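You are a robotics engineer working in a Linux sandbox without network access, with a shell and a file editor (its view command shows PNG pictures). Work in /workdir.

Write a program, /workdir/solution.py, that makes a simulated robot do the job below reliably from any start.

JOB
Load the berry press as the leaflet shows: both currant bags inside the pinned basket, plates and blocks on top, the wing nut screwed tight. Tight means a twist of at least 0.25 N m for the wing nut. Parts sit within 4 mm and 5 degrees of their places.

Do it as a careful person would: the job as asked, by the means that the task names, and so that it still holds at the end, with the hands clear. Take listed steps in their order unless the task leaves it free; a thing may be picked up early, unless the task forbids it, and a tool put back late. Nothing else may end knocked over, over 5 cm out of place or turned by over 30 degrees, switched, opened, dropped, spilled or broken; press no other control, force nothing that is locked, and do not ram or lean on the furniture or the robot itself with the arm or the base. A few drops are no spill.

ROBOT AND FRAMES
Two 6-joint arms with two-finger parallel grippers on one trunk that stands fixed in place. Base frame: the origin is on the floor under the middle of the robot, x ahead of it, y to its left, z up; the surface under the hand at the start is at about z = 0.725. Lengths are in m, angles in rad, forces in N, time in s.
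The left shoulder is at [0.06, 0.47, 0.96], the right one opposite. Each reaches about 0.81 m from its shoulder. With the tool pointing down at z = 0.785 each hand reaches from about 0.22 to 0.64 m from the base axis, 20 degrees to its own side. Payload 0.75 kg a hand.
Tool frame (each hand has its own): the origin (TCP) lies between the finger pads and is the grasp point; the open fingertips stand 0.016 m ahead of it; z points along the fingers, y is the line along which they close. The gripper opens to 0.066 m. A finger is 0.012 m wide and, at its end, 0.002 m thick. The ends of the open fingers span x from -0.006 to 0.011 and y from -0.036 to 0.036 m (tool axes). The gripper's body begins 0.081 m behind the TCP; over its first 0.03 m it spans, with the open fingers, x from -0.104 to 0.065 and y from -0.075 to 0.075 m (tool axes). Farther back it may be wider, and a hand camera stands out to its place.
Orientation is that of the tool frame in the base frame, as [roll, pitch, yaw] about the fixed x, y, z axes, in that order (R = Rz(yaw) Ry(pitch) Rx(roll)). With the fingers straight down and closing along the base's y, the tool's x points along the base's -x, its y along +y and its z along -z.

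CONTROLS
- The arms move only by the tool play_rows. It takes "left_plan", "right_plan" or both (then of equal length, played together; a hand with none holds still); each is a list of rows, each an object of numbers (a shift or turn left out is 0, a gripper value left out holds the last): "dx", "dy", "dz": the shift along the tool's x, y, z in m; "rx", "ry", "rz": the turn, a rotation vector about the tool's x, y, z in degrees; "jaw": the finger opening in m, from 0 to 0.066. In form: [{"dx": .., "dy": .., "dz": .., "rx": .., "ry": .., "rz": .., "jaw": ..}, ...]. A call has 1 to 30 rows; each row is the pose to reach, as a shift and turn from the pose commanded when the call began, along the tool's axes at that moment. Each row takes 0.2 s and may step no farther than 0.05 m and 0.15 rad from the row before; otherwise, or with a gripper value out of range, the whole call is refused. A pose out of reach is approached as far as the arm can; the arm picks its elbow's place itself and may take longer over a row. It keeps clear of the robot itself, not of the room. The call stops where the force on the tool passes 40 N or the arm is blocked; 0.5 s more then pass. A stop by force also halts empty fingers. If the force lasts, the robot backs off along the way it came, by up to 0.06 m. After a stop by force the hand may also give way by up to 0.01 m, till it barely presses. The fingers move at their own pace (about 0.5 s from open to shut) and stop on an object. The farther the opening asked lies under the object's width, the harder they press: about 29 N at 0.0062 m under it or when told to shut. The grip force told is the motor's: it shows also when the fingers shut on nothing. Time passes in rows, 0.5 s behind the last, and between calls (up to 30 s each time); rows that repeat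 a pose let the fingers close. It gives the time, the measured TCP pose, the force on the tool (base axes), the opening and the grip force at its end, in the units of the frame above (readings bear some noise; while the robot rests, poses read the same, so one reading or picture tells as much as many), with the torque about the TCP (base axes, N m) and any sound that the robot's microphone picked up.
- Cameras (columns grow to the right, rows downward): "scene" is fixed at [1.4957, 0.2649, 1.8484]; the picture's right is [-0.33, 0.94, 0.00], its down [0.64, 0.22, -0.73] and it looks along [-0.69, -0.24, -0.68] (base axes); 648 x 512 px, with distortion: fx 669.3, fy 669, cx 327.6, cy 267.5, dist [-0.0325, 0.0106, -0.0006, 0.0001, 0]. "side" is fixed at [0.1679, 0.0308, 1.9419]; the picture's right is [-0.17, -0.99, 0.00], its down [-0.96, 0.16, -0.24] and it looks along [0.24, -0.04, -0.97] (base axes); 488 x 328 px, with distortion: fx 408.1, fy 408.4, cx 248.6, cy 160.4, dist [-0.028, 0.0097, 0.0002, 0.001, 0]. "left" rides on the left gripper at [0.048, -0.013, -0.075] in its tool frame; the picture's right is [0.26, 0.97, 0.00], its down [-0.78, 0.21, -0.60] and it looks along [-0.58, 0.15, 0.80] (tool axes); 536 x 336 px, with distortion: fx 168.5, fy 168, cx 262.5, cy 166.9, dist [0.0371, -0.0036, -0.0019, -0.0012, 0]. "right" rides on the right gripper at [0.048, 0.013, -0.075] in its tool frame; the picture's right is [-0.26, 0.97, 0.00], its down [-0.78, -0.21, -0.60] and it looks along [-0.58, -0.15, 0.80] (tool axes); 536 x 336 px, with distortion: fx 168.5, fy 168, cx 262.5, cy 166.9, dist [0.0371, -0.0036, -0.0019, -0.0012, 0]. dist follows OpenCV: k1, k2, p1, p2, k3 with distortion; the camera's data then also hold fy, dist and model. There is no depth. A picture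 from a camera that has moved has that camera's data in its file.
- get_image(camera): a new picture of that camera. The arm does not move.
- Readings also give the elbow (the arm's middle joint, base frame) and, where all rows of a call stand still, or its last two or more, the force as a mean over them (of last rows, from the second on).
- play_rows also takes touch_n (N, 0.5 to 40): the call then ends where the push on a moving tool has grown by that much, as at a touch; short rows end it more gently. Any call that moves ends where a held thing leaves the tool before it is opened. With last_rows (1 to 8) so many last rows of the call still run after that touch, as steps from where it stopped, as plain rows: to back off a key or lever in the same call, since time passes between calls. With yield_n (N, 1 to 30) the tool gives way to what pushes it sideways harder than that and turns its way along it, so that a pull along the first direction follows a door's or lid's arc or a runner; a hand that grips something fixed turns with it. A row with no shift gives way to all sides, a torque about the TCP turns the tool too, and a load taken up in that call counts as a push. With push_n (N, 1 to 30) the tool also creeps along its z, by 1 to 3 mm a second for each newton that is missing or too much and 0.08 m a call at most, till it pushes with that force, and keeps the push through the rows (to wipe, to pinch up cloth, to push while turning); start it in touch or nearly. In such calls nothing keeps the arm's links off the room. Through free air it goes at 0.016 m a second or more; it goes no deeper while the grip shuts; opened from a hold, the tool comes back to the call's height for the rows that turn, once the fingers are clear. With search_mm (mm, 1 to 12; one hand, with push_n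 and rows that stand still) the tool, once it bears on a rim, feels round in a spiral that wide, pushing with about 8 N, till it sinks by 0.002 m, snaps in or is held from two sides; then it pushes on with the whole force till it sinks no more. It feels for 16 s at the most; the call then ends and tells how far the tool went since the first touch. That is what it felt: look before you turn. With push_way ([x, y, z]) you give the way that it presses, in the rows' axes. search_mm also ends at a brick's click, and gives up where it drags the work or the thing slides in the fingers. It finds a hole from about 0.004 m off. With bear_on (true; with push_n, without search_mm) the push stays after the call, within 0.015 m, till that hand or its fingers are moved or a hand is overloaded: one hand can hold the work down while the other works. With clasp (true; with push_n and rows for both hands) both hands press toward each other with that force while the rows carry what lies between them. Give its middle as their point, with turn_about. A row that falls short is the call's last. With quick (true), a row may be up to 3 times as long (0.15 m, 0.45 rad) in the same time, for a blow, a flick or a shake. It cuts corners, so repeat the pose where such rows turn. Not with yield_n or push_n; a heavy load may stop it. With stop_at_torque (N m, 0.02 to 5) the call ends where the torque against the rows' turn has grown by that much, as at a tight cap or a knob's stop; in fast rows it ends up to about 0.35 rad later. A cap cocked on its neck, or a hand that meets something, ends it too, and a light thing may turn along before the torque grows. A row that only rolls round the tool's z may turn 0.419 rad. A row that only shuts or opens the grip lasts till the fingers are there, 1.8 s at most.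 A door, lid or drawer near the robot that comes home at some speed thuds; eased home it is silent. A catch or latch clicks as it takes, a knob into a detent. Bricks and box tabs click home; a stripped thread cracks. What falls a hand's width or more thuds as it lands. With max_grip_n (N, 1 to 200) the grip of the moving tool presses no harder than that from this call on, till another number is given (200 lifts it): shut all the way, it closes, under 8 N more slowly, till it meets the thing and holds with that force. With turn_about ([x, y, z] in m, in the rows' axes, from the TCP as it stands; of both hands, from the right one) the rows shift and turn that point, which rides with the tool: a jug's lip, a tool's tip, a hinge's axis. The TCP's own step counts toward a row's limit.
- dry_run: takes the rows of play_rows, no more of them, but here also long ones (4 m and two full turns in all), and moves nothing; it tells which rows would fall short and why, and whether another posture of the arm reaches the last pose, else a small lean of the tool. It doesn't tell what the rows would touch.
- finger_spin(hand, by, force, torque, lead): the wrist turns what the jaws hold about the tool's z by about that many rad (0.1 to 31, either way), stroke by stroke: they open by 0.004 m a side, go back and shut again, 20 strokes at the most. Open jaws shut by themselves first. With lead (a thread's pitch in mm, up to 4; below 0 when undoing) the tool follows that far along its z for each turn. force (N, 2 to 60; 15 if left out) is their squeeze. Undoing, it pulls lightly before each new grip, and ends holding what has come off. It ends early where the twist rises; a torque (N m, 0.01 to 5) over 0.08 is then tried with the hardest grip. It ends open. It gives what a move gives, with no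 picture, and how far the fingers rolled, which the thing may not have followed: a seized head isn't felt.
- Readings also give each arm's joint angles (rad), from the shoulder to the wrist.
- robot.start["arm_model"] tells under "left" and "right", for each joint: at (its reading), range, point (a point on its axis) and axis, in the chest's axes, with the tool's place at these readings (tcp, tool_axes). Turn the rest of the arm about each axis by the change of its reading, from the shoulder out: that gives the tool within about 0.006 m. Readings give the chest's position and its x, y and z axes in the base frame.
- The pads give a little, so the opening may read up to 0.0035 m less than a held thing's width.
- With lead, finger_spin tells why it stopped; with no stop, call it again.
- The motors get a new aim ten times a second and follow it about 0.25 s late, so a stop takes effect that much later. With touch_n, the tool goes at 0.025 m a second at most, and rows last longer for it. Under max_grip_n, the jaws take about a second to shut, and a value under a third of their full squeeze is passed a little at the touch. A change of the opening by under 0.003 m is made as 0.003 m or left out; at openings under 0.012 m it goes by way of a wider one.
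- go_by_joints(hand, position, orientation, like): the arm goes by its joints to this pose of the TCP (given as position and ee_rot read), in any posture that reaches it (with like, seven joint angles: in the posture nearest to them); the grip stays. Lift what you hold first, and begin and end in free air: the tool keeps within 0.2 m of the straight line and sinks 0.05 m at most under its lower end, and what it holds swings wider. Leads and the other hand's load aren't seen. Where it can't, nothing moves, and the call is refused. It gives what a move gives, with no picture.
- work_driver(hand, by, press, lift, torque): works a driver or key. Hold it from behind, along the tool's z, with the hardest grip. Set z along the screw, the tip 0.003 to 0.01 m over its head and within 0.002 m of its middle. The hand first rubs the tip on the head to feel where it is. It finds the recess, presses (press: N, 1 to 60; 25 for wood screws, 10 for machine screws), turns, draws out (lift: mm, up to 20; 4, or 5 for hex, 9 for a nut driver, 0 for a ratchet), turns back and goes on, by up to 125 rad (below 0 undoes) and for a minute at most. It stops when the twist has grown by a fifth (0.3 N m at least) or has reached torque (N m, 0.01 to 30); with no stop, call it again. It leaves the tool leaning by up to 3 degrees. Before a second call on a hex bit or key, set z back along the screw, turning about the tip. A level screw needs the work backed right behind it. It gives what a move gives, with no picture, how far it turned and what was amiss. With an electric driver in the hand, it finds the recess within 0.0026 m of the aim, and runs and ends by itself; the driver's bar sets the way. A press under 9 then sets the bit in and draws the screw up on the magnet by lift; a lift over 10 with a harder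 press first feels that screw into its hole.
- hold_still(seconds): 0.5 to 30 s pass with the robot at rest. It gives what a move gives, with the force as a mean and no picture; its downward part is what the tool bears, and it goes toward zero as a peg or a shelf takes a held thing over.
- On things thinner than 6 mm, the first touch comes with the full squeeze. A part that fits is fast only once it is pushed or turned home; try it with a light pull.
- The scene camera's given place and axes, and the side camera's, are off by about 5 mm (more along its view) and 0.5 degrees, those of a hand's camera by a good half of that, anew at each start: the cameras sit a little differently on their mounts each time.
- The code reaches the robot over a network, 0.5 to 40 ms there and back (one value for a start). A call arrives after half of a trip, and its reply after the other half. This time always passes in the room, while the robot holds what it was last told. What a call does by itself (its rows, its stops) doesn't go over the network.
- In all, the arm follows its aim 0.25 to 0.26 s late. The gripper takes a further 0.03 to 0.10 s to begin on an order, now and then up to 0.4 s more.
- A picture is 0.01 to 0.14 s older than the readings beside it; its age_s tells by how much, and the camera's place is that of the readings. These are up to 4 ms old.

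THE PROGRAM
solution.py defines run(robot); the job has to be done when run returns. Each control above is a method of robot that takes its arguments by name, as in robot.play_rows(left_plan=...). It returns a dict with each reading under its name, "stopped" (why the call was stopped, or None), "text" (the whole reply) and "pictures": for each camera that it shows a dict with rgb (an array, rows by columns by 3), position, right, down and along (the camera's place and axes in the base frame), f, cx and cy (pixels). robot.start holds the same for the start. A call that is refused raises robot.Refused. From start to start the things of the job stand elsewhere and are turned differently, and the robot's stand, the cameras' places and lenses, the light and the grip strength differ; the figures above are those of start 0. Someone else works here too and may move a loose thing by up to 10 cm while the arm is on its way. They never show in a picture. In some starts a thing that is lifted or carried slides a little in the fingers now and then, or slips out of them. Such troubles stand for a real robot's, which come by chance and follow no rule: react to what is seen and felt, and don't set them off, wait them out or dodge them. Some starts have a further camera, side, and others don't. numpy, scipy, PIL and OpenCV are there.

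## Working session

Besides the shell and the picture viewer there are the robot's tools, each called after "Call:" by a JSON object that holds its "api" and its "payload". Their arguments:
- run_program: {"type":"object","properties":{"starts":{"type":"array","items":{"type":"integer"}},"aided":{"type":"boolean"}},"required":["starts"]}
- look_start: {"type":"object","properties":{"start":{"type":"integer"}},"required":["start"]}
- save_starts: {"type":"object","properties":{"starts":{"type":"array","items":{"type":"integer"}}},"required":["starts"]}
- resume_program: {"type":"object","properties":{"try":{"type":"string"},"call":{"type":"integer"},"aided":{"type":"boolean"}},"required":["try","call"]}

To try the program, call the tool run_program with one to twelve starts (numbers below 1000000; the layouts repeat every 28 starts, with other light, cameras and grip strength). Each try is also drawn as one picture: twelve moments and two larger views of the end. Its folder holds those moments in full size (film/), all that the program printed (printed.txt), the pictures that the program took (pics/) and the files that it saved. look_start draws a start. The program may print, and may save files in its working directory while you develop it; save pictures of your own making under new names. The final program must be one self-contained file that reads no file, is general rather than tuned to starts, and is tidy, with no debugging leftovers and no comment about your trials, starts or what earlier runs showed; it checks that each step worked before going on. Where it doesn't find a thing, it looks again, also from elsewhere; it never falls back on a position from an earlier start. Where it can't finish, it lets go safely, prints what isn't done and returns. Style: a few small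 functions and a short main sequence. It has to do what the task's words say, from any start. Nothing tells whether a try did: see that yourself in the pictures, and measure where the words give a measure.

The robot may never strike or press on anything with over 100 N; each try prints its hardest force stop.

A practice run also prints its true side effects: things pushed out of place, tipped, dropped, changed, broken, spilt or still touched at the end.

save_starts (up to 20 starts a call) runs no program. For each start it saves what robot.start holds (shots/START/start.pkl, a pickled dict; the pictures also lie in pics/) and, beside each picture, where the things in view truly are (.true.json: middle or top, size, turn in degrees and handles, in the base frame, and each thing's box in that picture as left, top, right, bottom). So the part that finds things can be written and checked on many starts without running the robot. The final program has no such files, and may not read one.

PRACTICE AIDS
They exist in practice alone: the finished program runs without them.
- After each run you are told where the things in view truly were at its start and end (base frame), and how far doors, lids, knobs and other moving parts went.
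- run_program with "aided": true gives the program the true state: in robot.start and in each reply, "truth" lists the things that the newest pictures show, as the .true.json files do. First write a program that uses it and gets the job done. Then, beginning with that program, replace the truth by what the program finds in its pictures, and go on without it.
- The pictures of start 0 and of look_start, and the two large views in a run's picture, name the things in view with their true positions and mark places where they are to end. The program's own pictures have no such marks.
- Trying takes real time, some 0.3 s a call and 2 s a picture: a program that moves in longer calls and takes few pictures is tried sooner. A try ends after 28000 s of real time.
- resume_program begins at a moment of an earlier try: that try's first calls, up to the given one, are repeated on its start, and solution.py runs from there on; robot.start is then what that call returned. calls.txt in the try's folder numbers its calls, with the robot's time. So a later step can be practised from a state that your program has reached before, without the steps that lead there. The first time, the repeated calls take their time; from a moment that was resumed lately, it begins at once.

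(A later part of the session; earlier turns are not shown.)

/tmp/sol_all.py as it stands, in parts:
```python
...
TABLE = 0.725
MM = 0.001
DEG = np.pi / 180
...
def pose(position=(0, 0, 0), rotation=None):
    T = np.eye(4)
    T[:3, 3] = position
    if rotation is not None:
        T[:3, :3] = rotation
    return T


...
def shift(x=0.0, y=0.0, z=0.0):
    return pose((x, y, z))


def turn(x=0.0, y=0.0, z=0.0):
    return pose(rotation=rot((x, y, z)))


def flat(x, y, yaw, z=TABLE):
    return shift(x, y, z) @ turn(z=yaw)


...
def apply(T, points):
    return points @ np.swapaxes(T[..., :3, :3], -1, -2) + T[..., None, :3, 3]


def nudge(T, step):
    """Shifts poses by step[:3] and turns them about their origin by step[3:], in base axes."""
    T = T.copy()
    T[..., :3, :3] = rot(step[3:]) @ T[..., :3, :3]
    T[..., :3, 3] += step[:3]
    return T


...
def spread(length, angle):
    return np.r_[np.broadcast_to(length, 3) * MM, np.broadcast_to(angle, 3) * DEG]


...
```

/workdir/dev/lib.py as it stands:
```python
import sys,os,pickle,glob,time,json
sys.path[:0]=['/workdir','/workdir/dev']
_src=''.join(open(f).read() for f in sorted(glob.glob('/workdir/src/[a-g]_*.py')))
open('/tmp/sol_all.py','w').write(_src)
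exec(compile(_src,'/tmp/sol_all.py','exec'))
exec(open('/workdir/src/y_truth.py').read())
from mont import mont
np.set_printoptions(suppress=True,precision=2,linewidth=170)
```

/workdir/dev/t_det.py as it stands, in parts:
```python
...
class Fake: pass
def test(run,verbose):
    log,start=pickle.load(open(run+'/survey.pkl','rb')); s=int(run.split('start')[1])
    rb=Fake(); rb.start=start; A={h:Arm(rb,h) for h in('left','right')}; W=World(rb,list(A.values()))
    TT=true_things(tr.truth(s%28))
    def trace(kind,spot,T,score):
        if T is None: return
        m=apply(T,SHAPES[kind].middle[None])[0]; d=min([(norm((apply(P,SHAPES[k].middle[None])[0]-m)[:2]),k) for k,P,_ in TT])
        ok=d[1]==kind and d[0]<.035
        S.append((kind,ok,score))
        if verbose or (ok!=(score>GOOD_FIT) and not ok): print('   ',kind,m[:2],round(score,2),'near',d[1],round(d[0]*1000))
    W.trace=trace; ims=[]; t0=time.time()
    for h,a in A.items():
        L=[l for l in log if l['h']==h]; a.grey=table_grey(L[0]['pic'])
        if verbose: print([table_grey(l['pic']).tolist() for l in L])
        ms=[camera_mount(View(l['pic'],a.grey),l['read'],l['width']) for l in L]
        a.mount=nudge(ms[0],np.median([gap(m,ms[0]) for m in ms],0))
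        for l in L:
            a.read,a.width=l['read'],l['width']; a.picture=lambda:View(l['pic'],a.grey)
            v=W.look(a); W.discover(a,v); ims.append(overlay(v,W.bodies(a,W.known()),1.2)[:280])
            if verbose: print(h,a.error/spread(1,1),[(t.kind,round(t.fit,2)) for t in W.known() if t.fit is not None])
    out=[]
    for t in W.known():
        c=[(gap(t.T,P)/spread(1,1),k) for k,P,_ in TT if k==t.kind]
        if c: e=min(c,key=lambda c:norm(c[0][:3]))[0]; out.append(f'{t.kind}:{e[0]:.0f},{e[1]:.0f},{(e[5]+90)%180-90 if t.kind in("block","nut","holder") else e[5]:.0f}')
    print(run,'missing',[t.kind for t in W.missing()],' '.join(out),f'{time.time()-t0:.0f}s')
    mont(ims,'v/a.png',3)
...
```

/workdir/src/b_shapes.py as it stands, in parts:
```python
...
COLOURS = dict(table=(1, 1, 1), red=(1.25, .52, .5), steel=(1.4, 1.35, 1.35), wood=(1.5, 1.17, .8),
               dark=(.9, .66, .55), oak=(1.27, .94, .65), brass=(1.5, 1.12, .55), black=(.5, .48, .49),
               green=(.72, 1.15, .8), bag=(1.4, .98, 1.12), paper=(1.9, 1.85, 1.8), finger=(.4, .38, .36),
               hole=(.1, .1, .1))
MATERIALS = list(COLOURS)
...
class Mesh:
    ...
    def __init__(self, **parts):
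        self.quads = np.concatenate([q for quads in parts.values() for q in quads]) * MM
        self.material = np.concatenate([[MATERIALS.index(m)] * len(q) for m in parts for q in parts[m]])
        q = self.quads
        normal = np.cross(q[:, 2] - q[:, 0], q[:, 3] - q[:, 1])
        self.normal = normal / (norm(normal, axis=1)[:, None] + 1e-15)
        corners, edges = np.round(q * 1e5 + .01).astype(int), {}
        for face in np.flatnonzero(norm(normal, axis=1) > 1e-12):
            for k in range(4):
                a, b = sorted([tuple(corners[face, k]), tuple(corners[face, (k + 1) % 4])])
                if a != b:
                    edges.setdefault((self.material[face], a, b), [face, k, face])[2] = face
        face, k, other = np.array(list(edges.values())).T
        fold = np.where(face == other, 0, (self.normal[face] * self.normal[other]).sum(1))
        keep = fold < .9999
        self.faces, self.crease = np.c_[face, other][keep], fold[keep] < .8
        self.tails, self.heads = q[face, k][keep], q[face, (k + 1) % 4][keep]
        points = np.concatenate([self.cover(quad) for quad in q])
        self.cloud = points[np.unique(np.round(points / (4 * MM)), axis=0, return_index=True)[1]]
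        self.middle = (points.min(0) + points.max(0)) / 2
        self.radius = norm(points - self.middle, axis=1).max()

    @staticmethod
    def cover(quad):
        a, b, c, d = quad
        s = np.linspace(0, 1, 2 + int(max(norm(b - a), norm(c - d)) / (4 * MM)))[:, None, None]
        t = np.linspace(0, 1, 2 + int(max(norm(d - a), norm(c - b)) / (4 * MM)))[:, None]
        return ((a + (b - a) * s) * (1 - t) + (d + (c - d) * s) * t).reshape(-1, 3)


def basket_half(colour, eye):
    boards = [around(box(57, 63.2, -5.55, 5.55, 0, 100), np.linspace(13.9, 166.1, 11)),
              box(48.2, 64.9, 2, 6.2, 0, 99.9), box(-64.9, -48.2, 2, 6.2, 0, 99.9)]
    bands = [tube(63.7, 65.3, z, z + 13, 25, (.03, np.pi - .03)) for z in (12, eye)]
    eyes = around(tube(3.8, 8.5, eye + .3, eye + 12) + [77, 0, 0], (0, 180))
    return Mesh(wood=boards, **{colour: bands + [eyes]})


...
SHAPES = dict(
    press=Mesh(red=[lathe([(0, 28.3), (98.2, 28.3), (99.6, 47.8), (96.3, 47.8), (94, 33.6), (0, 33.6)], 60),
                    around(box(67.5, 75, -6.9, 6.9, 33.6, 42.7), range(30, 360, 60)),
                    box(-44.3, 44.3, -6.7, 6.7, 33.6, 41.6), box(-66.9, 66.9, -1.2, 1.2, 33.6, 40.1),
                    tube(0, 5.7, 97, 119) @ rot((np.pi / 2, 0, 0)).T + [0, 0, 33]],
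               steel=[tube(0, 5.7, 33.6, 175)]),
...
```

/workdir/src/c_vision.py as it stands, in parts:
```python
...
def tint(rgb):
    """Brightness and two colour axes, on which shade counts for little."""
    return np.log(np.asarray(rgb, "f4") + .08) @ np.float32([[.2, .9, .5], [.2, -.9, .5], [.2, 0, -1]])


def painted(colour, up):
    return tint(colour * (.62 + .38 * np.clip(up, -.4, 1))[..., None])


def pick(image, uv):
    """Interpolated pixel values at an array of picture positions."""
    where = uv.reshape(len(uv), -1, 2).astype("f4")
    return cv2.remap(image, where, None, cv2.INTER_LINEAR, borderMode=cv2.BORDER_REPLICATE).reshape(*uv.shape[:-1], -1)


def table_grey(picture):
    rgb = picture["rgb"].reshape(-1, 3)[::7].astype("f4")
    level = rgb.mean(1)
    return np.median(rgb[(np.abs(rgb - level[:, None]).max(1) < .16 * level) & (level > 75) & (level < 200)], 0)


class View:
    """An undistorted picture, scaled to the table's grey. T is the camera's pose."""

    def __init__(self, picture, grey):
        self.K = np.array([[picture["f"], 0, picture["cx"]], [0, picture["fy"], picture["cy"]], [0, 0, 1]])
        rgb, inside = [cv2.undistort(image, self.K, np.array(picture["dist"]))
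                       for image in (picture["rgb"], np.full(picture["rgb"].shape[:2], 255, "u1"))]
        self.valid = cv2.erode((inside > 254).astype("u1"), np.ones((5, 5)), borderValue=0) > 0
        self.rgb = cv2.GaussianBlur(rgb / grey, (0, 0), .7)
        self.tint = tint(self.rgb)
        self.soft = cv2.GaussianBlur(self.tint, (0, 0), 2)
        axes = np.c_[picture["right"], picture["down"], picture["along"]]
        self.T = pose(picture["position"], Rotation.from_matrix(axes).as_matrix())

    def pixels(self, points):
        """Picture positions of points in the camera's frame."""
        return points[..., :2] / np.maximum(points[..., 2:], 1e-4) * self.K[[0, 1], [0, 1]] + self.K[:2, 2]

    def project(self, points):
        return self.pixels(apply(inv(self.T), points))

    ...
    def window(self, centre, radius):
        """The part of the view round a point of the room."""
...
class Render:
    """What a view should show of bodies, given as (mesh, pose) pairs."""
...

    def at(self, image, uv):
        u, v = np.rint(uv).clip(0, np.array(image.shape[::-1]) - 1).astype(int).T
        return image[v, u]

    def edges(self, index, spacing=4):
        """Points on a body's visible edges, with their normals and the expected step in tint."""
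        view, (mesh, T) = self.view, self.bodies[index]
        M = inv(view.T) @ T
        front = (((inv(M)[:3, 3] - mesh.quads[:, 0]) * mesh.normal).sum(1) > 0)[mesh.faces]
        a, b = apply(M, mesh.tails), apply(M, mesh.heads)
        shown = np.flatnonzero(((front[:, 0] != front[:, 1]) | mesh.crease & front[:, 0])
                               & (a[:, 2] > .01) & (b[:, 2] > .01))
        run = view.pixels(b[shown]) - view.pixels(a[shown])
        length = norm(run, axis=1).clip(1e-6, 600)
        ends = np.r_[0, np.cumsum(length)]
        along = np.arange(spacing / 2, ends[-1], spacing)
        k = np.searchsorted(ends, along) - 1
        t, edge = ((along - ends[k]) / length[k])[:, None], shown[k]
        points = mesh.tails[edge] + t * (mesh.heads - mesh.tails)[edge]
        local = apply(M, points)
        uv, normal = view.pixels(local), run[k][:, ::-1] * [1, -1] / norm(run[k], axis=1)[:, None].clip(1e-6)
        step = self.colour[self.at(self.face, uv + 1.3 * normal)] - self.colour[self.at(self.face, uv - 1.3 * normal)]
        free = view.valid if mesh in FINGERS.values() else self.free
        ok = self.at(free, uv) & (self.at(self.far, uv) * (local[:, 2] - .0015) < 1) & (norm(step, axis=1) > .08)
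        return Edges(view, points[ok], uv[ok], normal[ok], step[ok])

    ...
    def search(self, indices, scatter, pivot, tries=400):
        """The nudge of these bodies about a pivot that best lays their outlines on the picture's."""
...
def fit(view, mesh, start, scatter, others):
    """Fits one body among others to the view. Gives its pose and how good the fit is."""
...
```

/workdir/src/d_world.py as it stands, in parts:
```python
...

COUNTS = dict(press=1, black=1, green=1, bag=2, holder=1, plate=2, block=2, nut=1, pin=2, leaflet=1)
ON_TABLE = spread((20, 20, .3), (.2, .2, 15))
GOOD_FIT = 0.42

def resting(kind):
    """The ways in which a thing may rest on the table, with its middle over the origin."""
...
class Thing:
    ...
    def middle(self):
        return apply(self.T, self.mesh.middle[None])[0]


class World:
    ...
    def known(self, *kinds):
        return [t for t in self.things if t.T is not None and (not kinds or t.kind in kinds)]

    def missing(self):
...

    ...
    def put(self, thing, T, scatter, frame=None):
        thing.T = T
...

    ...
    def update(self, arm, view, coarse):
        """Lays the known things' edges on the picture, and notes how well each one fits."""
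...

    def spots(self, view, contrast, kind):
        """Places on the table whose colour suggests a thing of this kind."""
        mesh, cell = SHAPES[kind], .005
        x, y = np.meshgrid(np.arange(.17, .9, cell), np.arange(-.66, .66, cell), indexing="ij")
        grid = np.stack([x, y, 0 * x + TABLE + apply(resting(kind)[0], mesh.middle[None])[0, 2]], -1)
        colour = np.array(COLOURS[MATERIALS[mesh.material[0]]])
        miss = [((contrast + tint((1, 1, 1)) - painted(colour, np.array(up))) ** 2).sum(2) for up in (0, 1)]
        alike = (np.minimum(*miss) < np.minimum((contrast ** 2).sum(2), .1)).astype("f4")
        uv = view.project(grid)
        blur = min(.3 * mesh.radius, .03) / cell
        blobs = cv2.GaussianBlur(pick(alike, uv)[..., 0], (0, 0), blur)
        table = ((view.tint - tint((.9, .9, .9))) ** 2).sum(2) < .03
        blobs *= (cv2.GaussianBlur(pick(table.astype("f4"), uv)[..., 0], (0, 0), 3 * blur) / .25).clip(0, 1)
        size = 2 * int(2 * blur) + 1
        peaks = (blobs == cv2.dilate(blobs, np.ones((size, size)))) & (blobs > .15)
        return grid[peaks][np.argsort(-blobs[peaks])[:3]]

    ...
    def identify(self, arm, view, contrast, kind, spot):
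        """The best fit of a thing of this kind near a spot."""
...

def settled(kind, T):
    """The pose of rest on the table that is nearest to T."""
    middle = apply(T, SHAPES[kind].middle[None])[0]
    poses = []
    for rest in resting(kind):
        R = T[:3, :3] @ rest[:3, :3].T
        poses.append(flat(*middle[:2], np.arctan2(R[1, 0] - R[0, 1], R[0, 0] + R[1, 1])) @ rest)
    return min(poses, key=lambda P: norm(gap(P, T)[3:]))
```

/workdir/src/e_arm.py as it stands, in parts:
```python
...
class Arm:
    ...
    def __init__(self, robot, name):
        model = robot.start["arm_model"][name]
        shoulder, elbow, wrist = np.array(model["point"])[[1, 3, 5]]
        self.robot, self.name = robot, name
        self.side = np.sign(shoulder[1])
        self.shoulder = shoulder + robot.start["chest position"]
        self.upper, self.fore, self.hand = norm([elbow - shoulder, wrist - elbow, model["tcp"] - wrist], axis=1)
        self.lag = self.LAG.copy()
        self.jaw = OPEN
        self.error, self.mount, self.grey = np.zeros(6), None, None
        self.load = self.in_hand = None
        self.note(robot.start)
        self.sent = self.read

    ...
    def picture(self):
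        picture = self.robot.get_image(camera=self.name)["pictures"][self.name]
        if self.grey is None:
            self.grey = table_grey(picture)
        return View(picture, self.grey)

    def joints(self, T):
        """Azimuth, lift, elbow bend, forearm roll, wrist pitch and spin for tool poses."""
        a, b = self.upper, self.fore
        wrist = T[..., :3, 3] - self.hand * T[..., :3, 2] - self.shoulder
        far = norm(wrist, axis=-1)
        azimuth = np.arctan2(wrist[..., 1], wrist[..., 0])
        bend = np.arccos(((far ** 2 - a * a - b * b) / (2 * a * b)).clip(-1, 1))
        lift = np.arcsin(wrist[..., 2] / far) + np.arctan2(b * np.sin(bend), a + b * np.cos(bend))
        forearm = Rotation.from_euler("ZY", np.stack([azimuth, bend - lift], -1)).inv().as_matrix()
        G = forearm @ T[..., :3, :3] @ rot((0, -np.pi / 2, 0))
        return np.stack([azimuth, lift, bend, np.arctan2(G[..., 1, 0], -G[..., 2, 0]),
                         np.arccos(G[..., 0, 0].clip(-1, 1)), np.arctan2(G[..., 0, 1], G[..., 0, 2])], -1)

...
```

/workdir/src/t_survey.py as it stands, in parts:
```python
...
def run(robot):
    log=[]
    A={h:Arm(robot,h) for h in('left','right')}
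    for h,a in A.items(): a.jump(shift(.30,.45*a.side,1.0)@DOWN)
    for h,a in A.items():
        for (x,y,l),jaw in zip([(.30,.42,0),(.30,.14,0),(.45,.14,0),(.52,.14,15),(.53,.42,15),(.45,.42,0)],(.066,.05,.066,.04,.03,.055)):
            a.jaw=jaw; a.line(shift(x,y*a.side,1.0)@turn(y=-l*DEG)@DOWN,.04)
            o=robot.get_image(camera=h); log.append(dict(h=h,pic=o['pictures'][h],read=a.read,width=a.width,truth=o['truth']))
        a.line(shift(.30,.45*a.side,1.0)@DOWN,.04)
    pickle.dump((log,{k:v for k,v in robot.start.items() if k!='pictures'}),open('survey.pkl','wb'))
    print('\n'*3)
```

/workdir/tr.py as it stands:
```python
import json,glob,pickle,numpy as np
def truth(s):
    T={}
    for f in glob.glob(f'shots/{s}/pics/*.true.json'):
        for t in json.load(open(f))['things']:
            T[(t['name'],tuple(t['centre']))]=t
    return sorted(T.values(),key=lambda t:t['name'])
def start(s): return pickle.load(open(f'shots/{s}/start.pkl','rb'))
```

View /workdir/v/a.png

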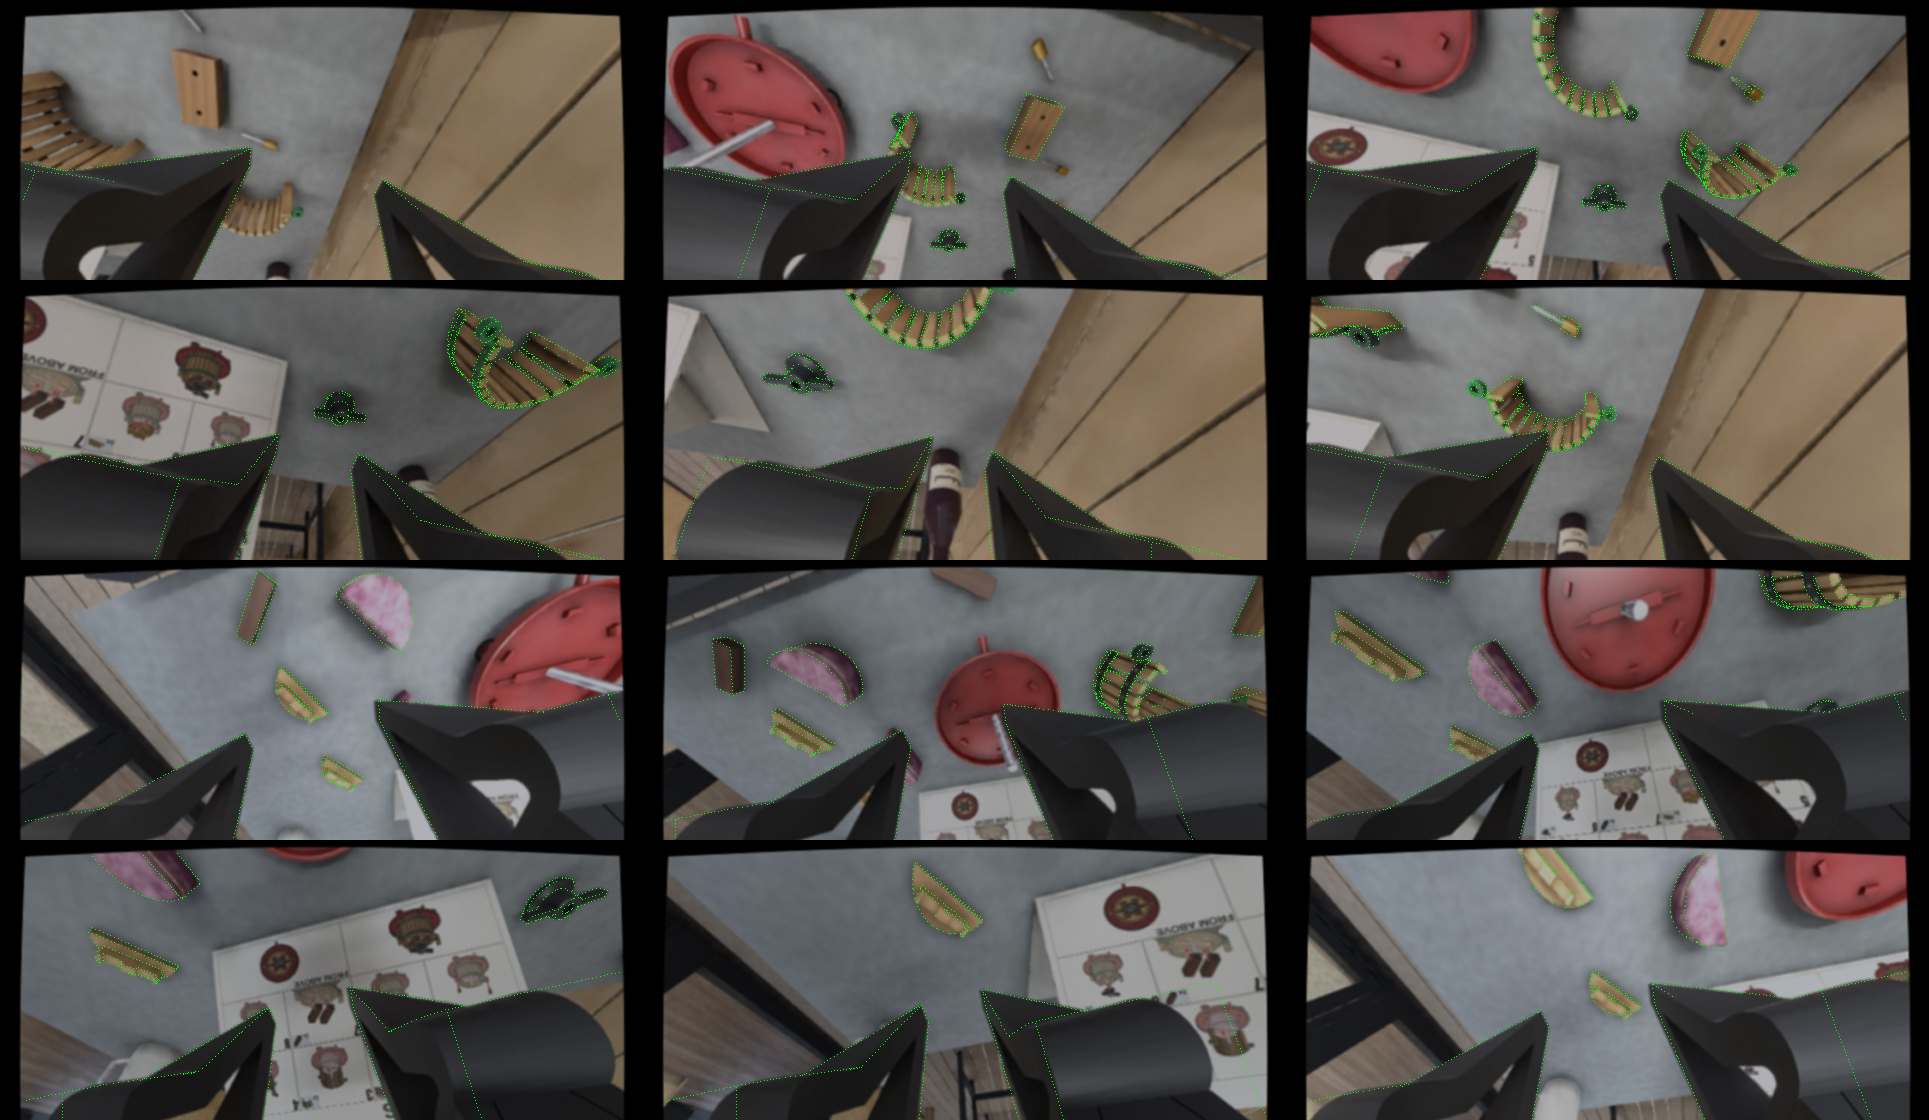

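```bash
cd /workdir; python3 - <<'E'
s=open('src/c_vision.py').read()
a=s.index("def table_grey"); b=s.index("class View")
s=s[:a]+s[b:]
a=s.index("    def __init__(self, picture, grey):"); b=s.index("    def pixels")
s=s[:a]+'''    def __init__(self, picture, grey):
        self.K = np.array([[picture["f"], 0, picture["cx"]], [0, picture["fy"], picture["cy"]], [0, 0, 1]])
        axes = np.c_[picture["right"], picture["down"], picture["along"]]
        self.T = pose(picture["position"], Rotation.from_matrix(axes).as_matrix())
        rgb, inside = [cv2.undistort(image, self.K, np.array(picture["dist"]))
                       for image in (picture["rgb"], np.full(picture["rgb"].shape[:2], 255, "u1"))]
        self.valid = cv2.erode((inside > 254).astype("u1"), np.ones((5, 5)), borderValue=0) > 0
        uv = self.project(table_grid(.01)[8:42, 15:-15].reshape(-1, 3))
        uv = uv[((uv > 15) & (uv < [rgb.shape[1] - 15, .45 * rgb.shape[0]])).all(1)].astype(int)
        table = rgb[uv[:, 1], uv[:, 0]].astype("f4")
        table = table[(np.ptp(table, axis=1) < .2 * table.mean(1)) & (table.mean(1) > .4 * grey.mean())]
        self.grey = np.median(table, 0) if len(table) > 60 else grey
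        self.rgb = cv2.GaussianBlur(rgb / self.grey, (0, 0), .7)
        self.tint = tint(self.rgb)
        self.soft = cv2.GaussianBlur(self.tint, (0, 0), 2)

'''+s[b:]
s=s.replace("class View:",'''def table_grid(cell, height=0.0):
    x, y = np.meshgrid(np.arange(.17, .88, cell), np.arange(-.66, .66, cell), indexing="ij")
    return np.stack([x, y, 0 * x + TABLE + height], -1)


class View:''')
open('src/c_vision.py','w').write(s)
s=open('src/e_arm.py').read()
a=s.index("        picture = self.robot.get_image"); b=s.index("    def joints")
s=s[:a]+'''        view = View(self.robot.get_image(camera=self.name)["pictures"][self.name], self.grey)
        self.grey = view.grey
        return view

'''+s[b:]
s=s.replace("np.zeros(6), None, None","np.zeros(6), None, np.full(3, 140, \"f4\")")
open('src/e_arm.py','w').write(s)
s=open('src/b_shapes.py').read().replace("paper=(1.9, 1.85, 1.8)","paper=(1.65, 1.6, 1.55)"); open('src/b_shapes.py','w').write(s)

s=open('src/d_world.py').read()
a=s.index("    def spots"); b=s.index("def settled")
s=s[:a]+'''    def identify(self, arm, view, kind, guesses):
        """The best fit of a thing of this kind, starting from some guesses of its pose."""
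        mesh, others = SHAPES[kind], self.bodies(arm, self.known())
        lean = np.sqrt(np.diag(self.P)[arm.slot][3:5].max()) / DEG

        def attempt(start):
            part = view.window(apply(start, mesh.middle[None])[0], mesh.radius)
            T, score = fit(part, mesh, start, spread((10, 10, 1 + 2 * lean), (lean, lean, 12)), others)
            hidden = len(Render(part, [(mesh, T)] + others).edges(0).uv) / max(len(Render(part, [(mesh, T)]).edges(0).uv), 1)
            inside = lookup(part.valid, part.project(apply(T, mesh.cloud))).mean()
            return T, score * (hidden * inside > (.2 if kind == "leaflet" else .75))

        T, score = max(map(attempt, guesses), key=lambda found: found[1], default=(None, 0))
        if kind == "press" and score > .15:
            T, score = max((attempt(T @ turn(z=a * DEG)) for a in range(0, 180, 12)), key=lambda found: found[1])
            T, score = max((attempt(T @ turn(z=a * DEG)) for a in range(0, 360, 60)), key=lambda found: found[1])
        return T, score

    def candidates(self, arm, view, kind):
        """Groups of poses at which the view may show a thing of this kind that is not known yet."""
        bodies = self.bodies(arm, self.known())
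        if kind == "leaflet":
            starts = [flat(p.T[0, 3] + .2, p.T[1, 3], 0) for p in self.known("press")]
            return [[nudge(T, Render(view, [(SHAPES[kind], T)] + bodies).search(
                [0], spread((40, 60, 0), (0, 0, 7)), T[:3, 3], 1000)[0])] for T in starts]
        render = Render(view, bodies)
        unexplained = render.free & (cv2.dilate((render.face > 0).astype("u1"), np.ones((3, 3))) == 0)
        contrast = (view.tint - tint((1, 1, 1))) * unexplained[..., None]
        return (matches(view, contrast, kind, spot) for spot in spots(view, contrast, render.free, kind))

    def discover(self, arm, view):
        """Searches a view for the things whose place is not known."""
        for kind in COUNTS:
            wanted = [t for t in self.missing() if t.kind == kind]
            for guesses in self.candidates(arm, view, kind) if wanted else ():
                T, score = self.identify(arm, view, kind, guesses)
                self.trace(kind, T, score)
                if score < GOOD_FIT.get(kind, .42) or any(
                        norm((apply(T, SHAPES[kind].middle[None])[0] - t.middle)[:2]) < .02 for t in self.known()):
                    continue
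                self.put(wanted.pop(), settled(kind, T), ON_TABLE)
                self.update(arm, view, coarse=False)
                if not wanted:
                    break


def spots(view, contrast, free, kind):
    """Places, with table round them, whose colour suggests a thing of this kind."""
    mesh, cell = SHAPES[kind], .005
    grid = table_grid(cell, apply(resting(kind)[0], mesh.middle[None])[0, 2])
    colour, plain = np.array(COLOURS[MATERIALS[mesh.material[0]]]), (contrast ** 2).sum(2)
    miss = [((contrast + tint((1, 1, 1)) - painted(colour, np.array(up))) ** 2).sum(2) for up in (0, 1)]
    alike = (np.minimum(*miss) < np.minimum(plain, .1)).astype("f4")
    blur = min(.3 * mesh.radius, .03) / cell
    blobs = cv2.GaussianBlur(pick(alike, view.project(grid))[..., 0], (0, 0), blur)
    peaks = (blobs == cv2.dilate(blobs, np.ones((2 * int(2 * blur) + 1,) * 2))) & (blobs > .15)
    a, found = np.arange(0, 360, 15) * DEG, []
    for spot in grid[peaks][np.argsort(-blobs[peaks])]:
        ring = view.project(spot + mesh.radius * np.c_[np.cos(a), np.sin(a), 0 * a])
        shown = lookup(free, ring)
        if shown.mean() > .6 and (lookup(plain, ring)[shown] < .08).mean() > .55:
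            found.append(spot)
    return found[:3]


def matches(view, contrast, kind, spot):
    """The three poses of a thing near a spot whose colours best explain the picture."""
    mesh, found = SHAPES[kind], []
    part = view.window(spot, mesh.radius)
    left, top = (view.K - part.K)[:2, 2].round().astype(int)
    seen = contrast[top:, left:][:part.valid.shape[0], :part.valid.shape[1]]
    slack = int(min(seen.shape[:2]) * .2) + 1
    seen = cv2.copyMakeBorder(seen, *[slack] * 4, cv2.BORDER_CONSTANT, value=0)
    for rest in resting(kind):
        for yaw in np.arange(0, dict(press=15, block=180, holder=180, nut=180).get(kind, 360), 15) * DEG:
            T = flat(*spot[:2], yaw) @ rest
            render = Render(part, [(mesh, T)])
            drawn = (render.colour - render.colour[0])[render.face]
            _, best, _, where = cv2.minMaxLoc(2 * cv2.matchTemplate(seen, drawn, cv2.TM_CCORR) - (drawn ** 2).sum())
            ray = part.T[:3, :3] @ inv(part.K) @ np.r_[part.project(spot[None])[0] + where - slack, 1]
            found.append((best, pose(part.T[:3, 3] + ray * (spot[2] - part.T[2, 3]) / ray[2] - spot) @ T))
    return [T for best, T in sorted(found, key=lambda match: -match[0])[:3] if best > 0]


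'''+s[b:]
s=s.replace("GOOD_FIT = 0.42","GOOD_FIT = dict(pin=.3, leaflet=.3)").replace("press=1, black=1, green=1, bag=2, holder=1, plate=2, block=2, nut=1, pin=2, leaflet=1","press=1, leaflet=1, black=1, green=1, bag=2, holder=1, plate=2, block=2, nut=1, pin=2")
open('src/d_world.py','w').write(s)
s=open('src/c_vision.py').read()
a=s.index("    def at(self"); b=s.index("    def edges(")
s=s[:a]+s[b:]
s=s.replace("self.at(","lookup(").replace("def table_grid",'''def lookup(image, uv):
    """The pixel values nearest to a list of picture positions."""
    u, v = np.rint(uv).clip(0, np.array(image.shape[::-1]) - 1).astype(int).T
    return image[v, u]


def table_grid''')
open('src/c_vision.py','w').write(s)
s=open('dev/t_det.py').read().replace("def trace(kind,spot,T,score)","def trace(kind,T,score)").replace("; a.grey=table_grey(L[0]['pic'])","").replace("        if verbose: print([table_grey(l['pic']).tolist() for l in L])\n","").replace("(ok!=(score>GOOD_FIT) and not ok)","(score>GOOD_FIT.get(kind,.42) and not ok)").replace("round(t.fit,2)","round(float(t.fit),2)")
open('dev/t_det.py','w').write(s)
E
export OMP_NUM_THREADS=1; (python3 dev/t_det.py 0 runs/013_start{0,7,15} > /tmp/o1 2>&1 &  python3 dev/t_det.py 0 runs/013_start{21,26,17} > /tmp/o2 2>&1; wait); cat /tmp/o1 /tmp/o2
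```

```text
    block [ 0.81 -0.12] 0.44 near press 262
runs/013_start0 missing ['press', 'leaflet'] black:1,1,-0 green:3,2,-15 bag:3,-2,0 bag:1,-0,-1 holder:2,1,-0 plate:1,-2,0 plate:2,-3,0 block:0,-1,-0 block:360,142,15 nut:2,1,0 pin:2,1,1 pin:3,2,-1 18s
runs/013_start7 missing ['press', 'leaflet', 'black'] green:0,-1,-29 bag:-0,0,-0 bag:-1,0,-1 holder:-0,1,0 plate:-1,1,-0 plate:-0,-0,0 block:-1,-0,0 block:-1,1,-0 nut:1,1,-0 pin:1,2,0 pin:0,2,0 23s
    pin [0.55 0.41] 0.3 near pin 41
    block [ 0.86 -0.01] 0.44 near black 249
runs/013_start15 missing ['press', 'leaflet'] black:1,-1,1 green:0,-2,1 bag:5,-10,0 bag:4,-19,0 holder:-3,-2,0 plate:7,-19,1 plate:13,-20,2 block:440,293,-34 block:11,-21,2 nut:-2,-0,2 pin:-97,40,175 pin:-3,-3,0 15s
press true [0.22 0.27 0.29] false []
leaflet true [] false []
black true [0.44 0.49] false [0.12 0.14 0.16 0.18]
green true [0.45 0.47 0.48] false [0.05]
bag true [0.   0.57 0.61 0.64 0.67 0.67 0.7 ] false [0.27 0.28 0.28 0.29]
holder true [0.   0.7  0.72 0.75] false [0.19 0.19 0.2  0.22]
plate true [0.56 0.57 0.63 0.66 0.69 0.71] false [0.18 0.19 0.19 0.21]
block true [0.7  0.71 0.77 0.77] false [0.39 0.41 0.44 0.44]
nut true [0.6  0.64 0.64] false [0.12 0.31 0.33]
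pin true [0.42 0.54 0.59 0.6  0.62] false [0.18 0.25 0.3 ]
    pin [0.32 0.14] 0.42 near pin 44
runs/013_start21 missing ['press', 'leaflet', 'pin'] black:2,-1,-0 green:1,-3,-1 bag:3,-6,0 bag:4,-5,-0 holder:1,-0,0 plate:2,-7,-0 plate:2,-4,0 block:1,-2,1 block:2,-6,0 nut:1,-1,0 pin:-101,-1,180 13s
runs/013_start26 missing ['press', 'leaflet'] black:-2,-1,-0 green:-5,-1,-1 bag:-5,-4,-1 bag:-6,-2,-2 holder:-1,-2,-0 plate:-6,-4,-0 plate:-7,-4,-1 block:-6,-3,-0 block:14,2,-0 nut:-1,-4,-0 pin:-2,-0,-0 pin:-2,-1,-0 21s
    pin [0.22 0.23] 0.34 near pin 43
runs/013_start17 missing ['block'] press:0,-2,-1 leaflet:-8,0,-1 black:-7,-3,-0 green:-6,-5,-0 bag:-5,2,-0 bag:-4,0,1 holder:-5,-4,-1 plate:-9,4,0 plate:-5,2,0 block:-4,0,0 nut:-6,-7,-1 pin:-70,-81,178 pin:-4,-4,1 15s
press true [0.6] false []
leaflet true [0.73] false []
black true [0.44 0.48 0.53] false [0.13 0.37 0.39 0.39]
green true [0.36 0.46 0.51 0.52] false [0.06 0.07]
bag true [0.37 0.6  0.63 0.63 0.64 0.66 0.68] false [0.24 0.26 0.27 0.31]
holder true [0.68 0.71 0.77] false [0.21 0.22 0.34 0.37]
plate true [0.   0.54 0.56 0.58 0.64 0.67 0.69] false [0.2  0.22 0.22 0.26]
block true [0.47 0.66 0.69 0.69 0.75] false [0.36 0.4  0.4  0.41]
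nut true [0.63 0.65 0.66] false [0.19 0.27]
pin true [0.51 0.63 0.64] false [0.18 0.21 0.34 0.42]
```

```bash
cd /workdir; python3 - <<'E'
s=open('src/b_shapes.py').read()
a=s.index("        points = np.concatenate([self.cover"); b=s.index("    @staticmethod")
s=s[:a]+'''        self.cloud = self.cover(q)
        self.middle = self.cover(q[self.material == self.material[0]]).mean(0)
        self.radius = norm(self.cloud - self.middle, axis=1).max()

    @staticmethod
    def cover(quads, spacing=4 * MM):
        points = []
        for a, b, c, d in quads:
            s = np.linspace(0, 1, 2 + int(max(norm(b - a), norm(c - d)) / spacing))[:, None, None]
            t = np.linspace(0, 1, 2 + int(max(norm(d - a), norm(c - b)) / spacing))[:, None]
            points.append(((a + (b - a) * s) * (1 - t) + (d + (c - d) * s) * t).reshape(-1, 3))
        points = np.concatenate(points)
        return points[np.unique(np.round(points / spacing), axis=0, return_index=True)[1]]


'''+s[s.index("def basket_half"):]
open('src/b_shapes.py','w').write(s)
s=open('src/d_world.py').read()
a=s.index('        if kind == "press" and score > .15'); b=s.index("    def candidates")
s=s[:a]+'''        for changes in LOOKALIKES.get(kind, ()) if score > .15 else ():
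            T, score = max((attempt(T @ change) for change in changes), key=lambda found: found[1])
        return T, score

'''+s[b:]
s=s.replace("GOOD_FIT = dict(pin=.3, leaflet=.3)",'''GOOD_FIT = dict(press=.42, leaflet=.35, black=.4, green=.4, bag=.45, holder=.5, plate=.45, block=.5, nut=.45, pin=.4)
# Changes of pose that leave a thing looking much the same, to be tried in stages.
STAVES = [[turn(z=k * 15.2 * DEG) for k in range(-2, 3)]]
LOOKALIKES = dict(press=[[turn(z=a * DEG) for a in angles] for angles in (range(0, 180, 12), range(0, 360, 60))],
                  black=STAVES, green=STAVES, pin=[[np.eye(4), shift(z=.102) @ turn(x=np.pi)]])''')
s=s.replace("GOOD_FIT.get(kind, .42)","GOOD_FIT[kind]")
s=s.replace("        ring = view.project(spot + mesh.radius * np.c_","        ring = view.project(spot + min(mesh.radius + .01, .12) * np.c_")
open('src/d_world.py','w').write(s)
s=open('src/t_survey.py').read()
s=s.replace("[(.30,.42,0),(.30,.14,0),(.45,.14,0),(.52,.14,15),(.53,.42,15),(.45,.42,0)],(.066,.05,.066,.04,.03,.055)","[(.25,.42,0),(.24,.11,0),(.38,.11,0),(.50,.14,15),(.53,.42,15),(.39,.42,0)],(.066,.066,.066,.066,.066,.066)").replace("y*a.side,1.0)@turn","y*a.side,1.03)@turn")
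s=s.replace("    print('\\n'*3)\n","")
open('src/t_survey.py','w').write(s)
E
export OMP_NUM_THREADS=1; (python3 dev/t_det.py 0 runs/013_start{0,7,15} > /tmp/o1 2>&1 &  python3 dev/t_det.py 0 runs/013_start{21,26,17} > /tmp/o2 2>&1; wait); cat /tmp/o1 /tmp/o2
```

```text
runs/013_start0 missing ['press', 'leaflet'] black:1,1,0 green:3,2,-15 bag:4,-2,0 bag:2,-0,-0 holder:1,1,0 plate:2,-2,0 plate:4,-3,1 block:2,-1,-0 block:0,-1,0 nut:1,1,0 pin:89,-35,133 pin:3,2,-1 19s
runs/013_start7 missing ['black'] press:9,18,-119 leaflet:-0,-3,0 green:-1,-1,0 bag:1,-1,0 bag:-1,1,-0 holder:-0,-1,0 plate:-0,-0,-0 plate:1,-1,0 block:0,-1,0 block:-1,1,-0 nut:-1,-1,-0 pin:-1,-1,0 pin:-0,-1,-1 21s
    plate [ 0.75 -0.48] 0.59 near plate 36
runs/013_start15 missing ['leaflet'] press:17,-6,178 black:-0,-2,0 green:-0,-1,0 bag:1,-4,-1 bag:2,-19,0 holder:-2,-2,0 plate:1,-14,-1 plate:8,-23,2 block:7,-15,-1 block:7,-23,1 nut:-2,-1,1 pin:-2,-1,-0 pin:-1,-2,-0 25s
press true [0.   0.28 0.33 0.34 0.38 0.44 0.57] false [0.07 0.09]
leaflet true [0.5] false [0]
black true [0.43 0.48] false [0.1  0.14 0.19 0.37]
green true [0.46 0.48 0.48] false [0.04]
bag true [0.   0.57 0.6  0.66 0.66 0.69 0.7 ] false [0.28 0.28 0.29 0.32]
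holder true [0.   0.7  0.74 0.75] false [0.16 0.19 0.19 0.21]
plate true [0.62 0.63 0.67 0.7  0.73] false [0.19 0.21 0.22 0.59]
block true [0.54 0.69 0.71 0.77 0.77 0.78] false [0.39 0.41 0.44 0.45]
nut true [0.6  0.64 0.65] false [0.13 0.24 0.3 ]
pin true [0.54 0.54 0.57 0.59 0.6  0.6 ] false [0.18 0.19]
    black [0.44 0.2 ] 0.41 near green 6
runs/013_start21 missing ['press', 'leaflet', 'green', 'pin'] black:156,-17,-92 bag:3,-6,0 bag:4,-5,-0 holder:2,1,0 plate:3,-8,-0 plate:2,-4,0 block:2,-2,1 block:2,-6,0 nut:2,0,0 pin:1,-1,-0 16s
    leaflet [ 0.83 -0.04] 0.44 near bag 199
runs/013_start26 missing ['green', 'block'] press:-3,7,2 black:-2,-1,0 bag:-6,-5,-1 bag:-5,-1,-1 holder:-2,-2,-0 plate:-6,-5,1 plate:-7,-3,-1 block:-6,-3,0 nut:-1,-3,-0 pin:-2,0,-0 pin:-3,-0,-0 22s
runs/013_start17 missing ['block'] press:16,-15,4 leaflet:9,0,0 black:4,1,0 green:12,2,13 bag:11,-8,-0 bag:3,-19,-0 holder:4,-1,0 plate:-0,-18,-2 plate:-6,-24,-1 block:-0,-14,-3 nut:13,-1,-0 pin:5,-0,0 pin:7,0,1 19s
press true [0.   0.   0.   0.46 0.6 ] false []
leaflet true [0.62] false [0.44]
black true [0.46 0.51] false [0.12 0.38 0.38 0.41]
green true [0.43] false [0.06 0.1  0.3  0.33]
bag true [0.35 0.56 0.58 0.62 0.64 0.66 0.68] false [0.23 0.26 0.27 0.32]
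holder true [0.68 0.7  0.77] false [0.21 0.23 0.27 0.37]
plate true [0.   0.55 0.56 0.58 0.63 0.67 0.68] false [0.23 0.23 0.23 0.27]
block true [0.47 0.66 0.68 0.72 0.75] false [0.36 0.4  0.41 0.41]
nut true [0.62 0.63 0.68] false [0.31 0.31]
pin true [0.49 0.51 0.58 0.65 0.65] false [0.19 0.2  0.21 0.25]
```

```bash
cd /workdir; export OMP_NUM_THREADS=1; python3 dev/t_det.py 1 runs/013_start15 | grep -E "^(left|right|    press|    leaf)" | cut -c1-200
```

```text
left [-0.28  0.08  0.26 -0.22 -0.69 -0.07] [('nut', 0.57)]
left [-0.49  0.16 -1.28 -2.13 -0.66  0.4 ] [('black', 0.5), ('green', 0.46), ('nut', 0.63)]
    press [ 0.59 -0.1 ] 0.0 near press 24
left [ 0.35  2.2  -1.81 -1.65 -1.02 -1.8 ] [('black', 0.49), ('green', 0.38), ('holder', 0.69), ('nut', 0.57), ('pin', 0.59)]
    press [ 0.6  -0.09] 0.33 near press 27
left [ 0.68  2.48 -1.17 -1.02 -1.05 -1.92] [('black', 0.51), ('green', 0.54), ('holder', 0.7), ('nut', 0.57)]
left [ 1.17  2.63 -0.73 -0.03 -1.45 -1.18] [('black', 0.54), ('holder', 0.63), ('nut', 0.58), ('pin', 0.6)]
left [ 1.03  2.47 -0.66 -0.56 -1.43 -1.64] [('black', 0.44), ('green', 0.53), ('holder', 0.71), ('pin', 0.56), ('pin', 0.54)]
right [ 0.04 -0.98  1.45  3.68  0.87 -1.45] [('green', 0.26), ('bag', 0.64), ('plate', 0.61), ('block', 0.72)]
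right [-1.23 -1.46  2.51  2.72  4.33  0.35] [('green', 0.5), ('bag', 0.33), ('pin', 0.49)]
    press [ 0.6  -0.07] 0.38 near press 21
right [ 0.6  -0.1   4.21  4.11  4.3   1.04] [('green', 0.55), ('bag', 0.59), ('holder', 0.65), ('plate', 0.59), ('pin', 0.5)]
right [-0.87 -3.64  7.5   2.56  4.3   1.18] [('black', 0.49), ('bag', 0.43), ('bag', 0.28), ('holder', 0.65), ('plate', 0.07), ('plate', 0.56), ('block', 0.74), ('nut', 0.54)]
    press [ 0.65 -0.11] 0.07 near press 78
right [ 0.68 -5.26  7.25  2.16  0.71 -0.55] [('bag', 0.49), ('plate', 0.09), ('plate', 0.6), ('block', 0.73)]
    press [ 0.59 -0.08] 0.57 near press 16
    leaflet [ 0.94 -0.06] 0 near black 339
right [ 2.58  2.1   3.79  3.49  0.91 -2.05] [('press', 0.56), ('bag', 0.17), ('bag', 0.53), ('plate', 0.56), ('plate', 0.62), ('block', 0.53), ('block', 0.76)]
```

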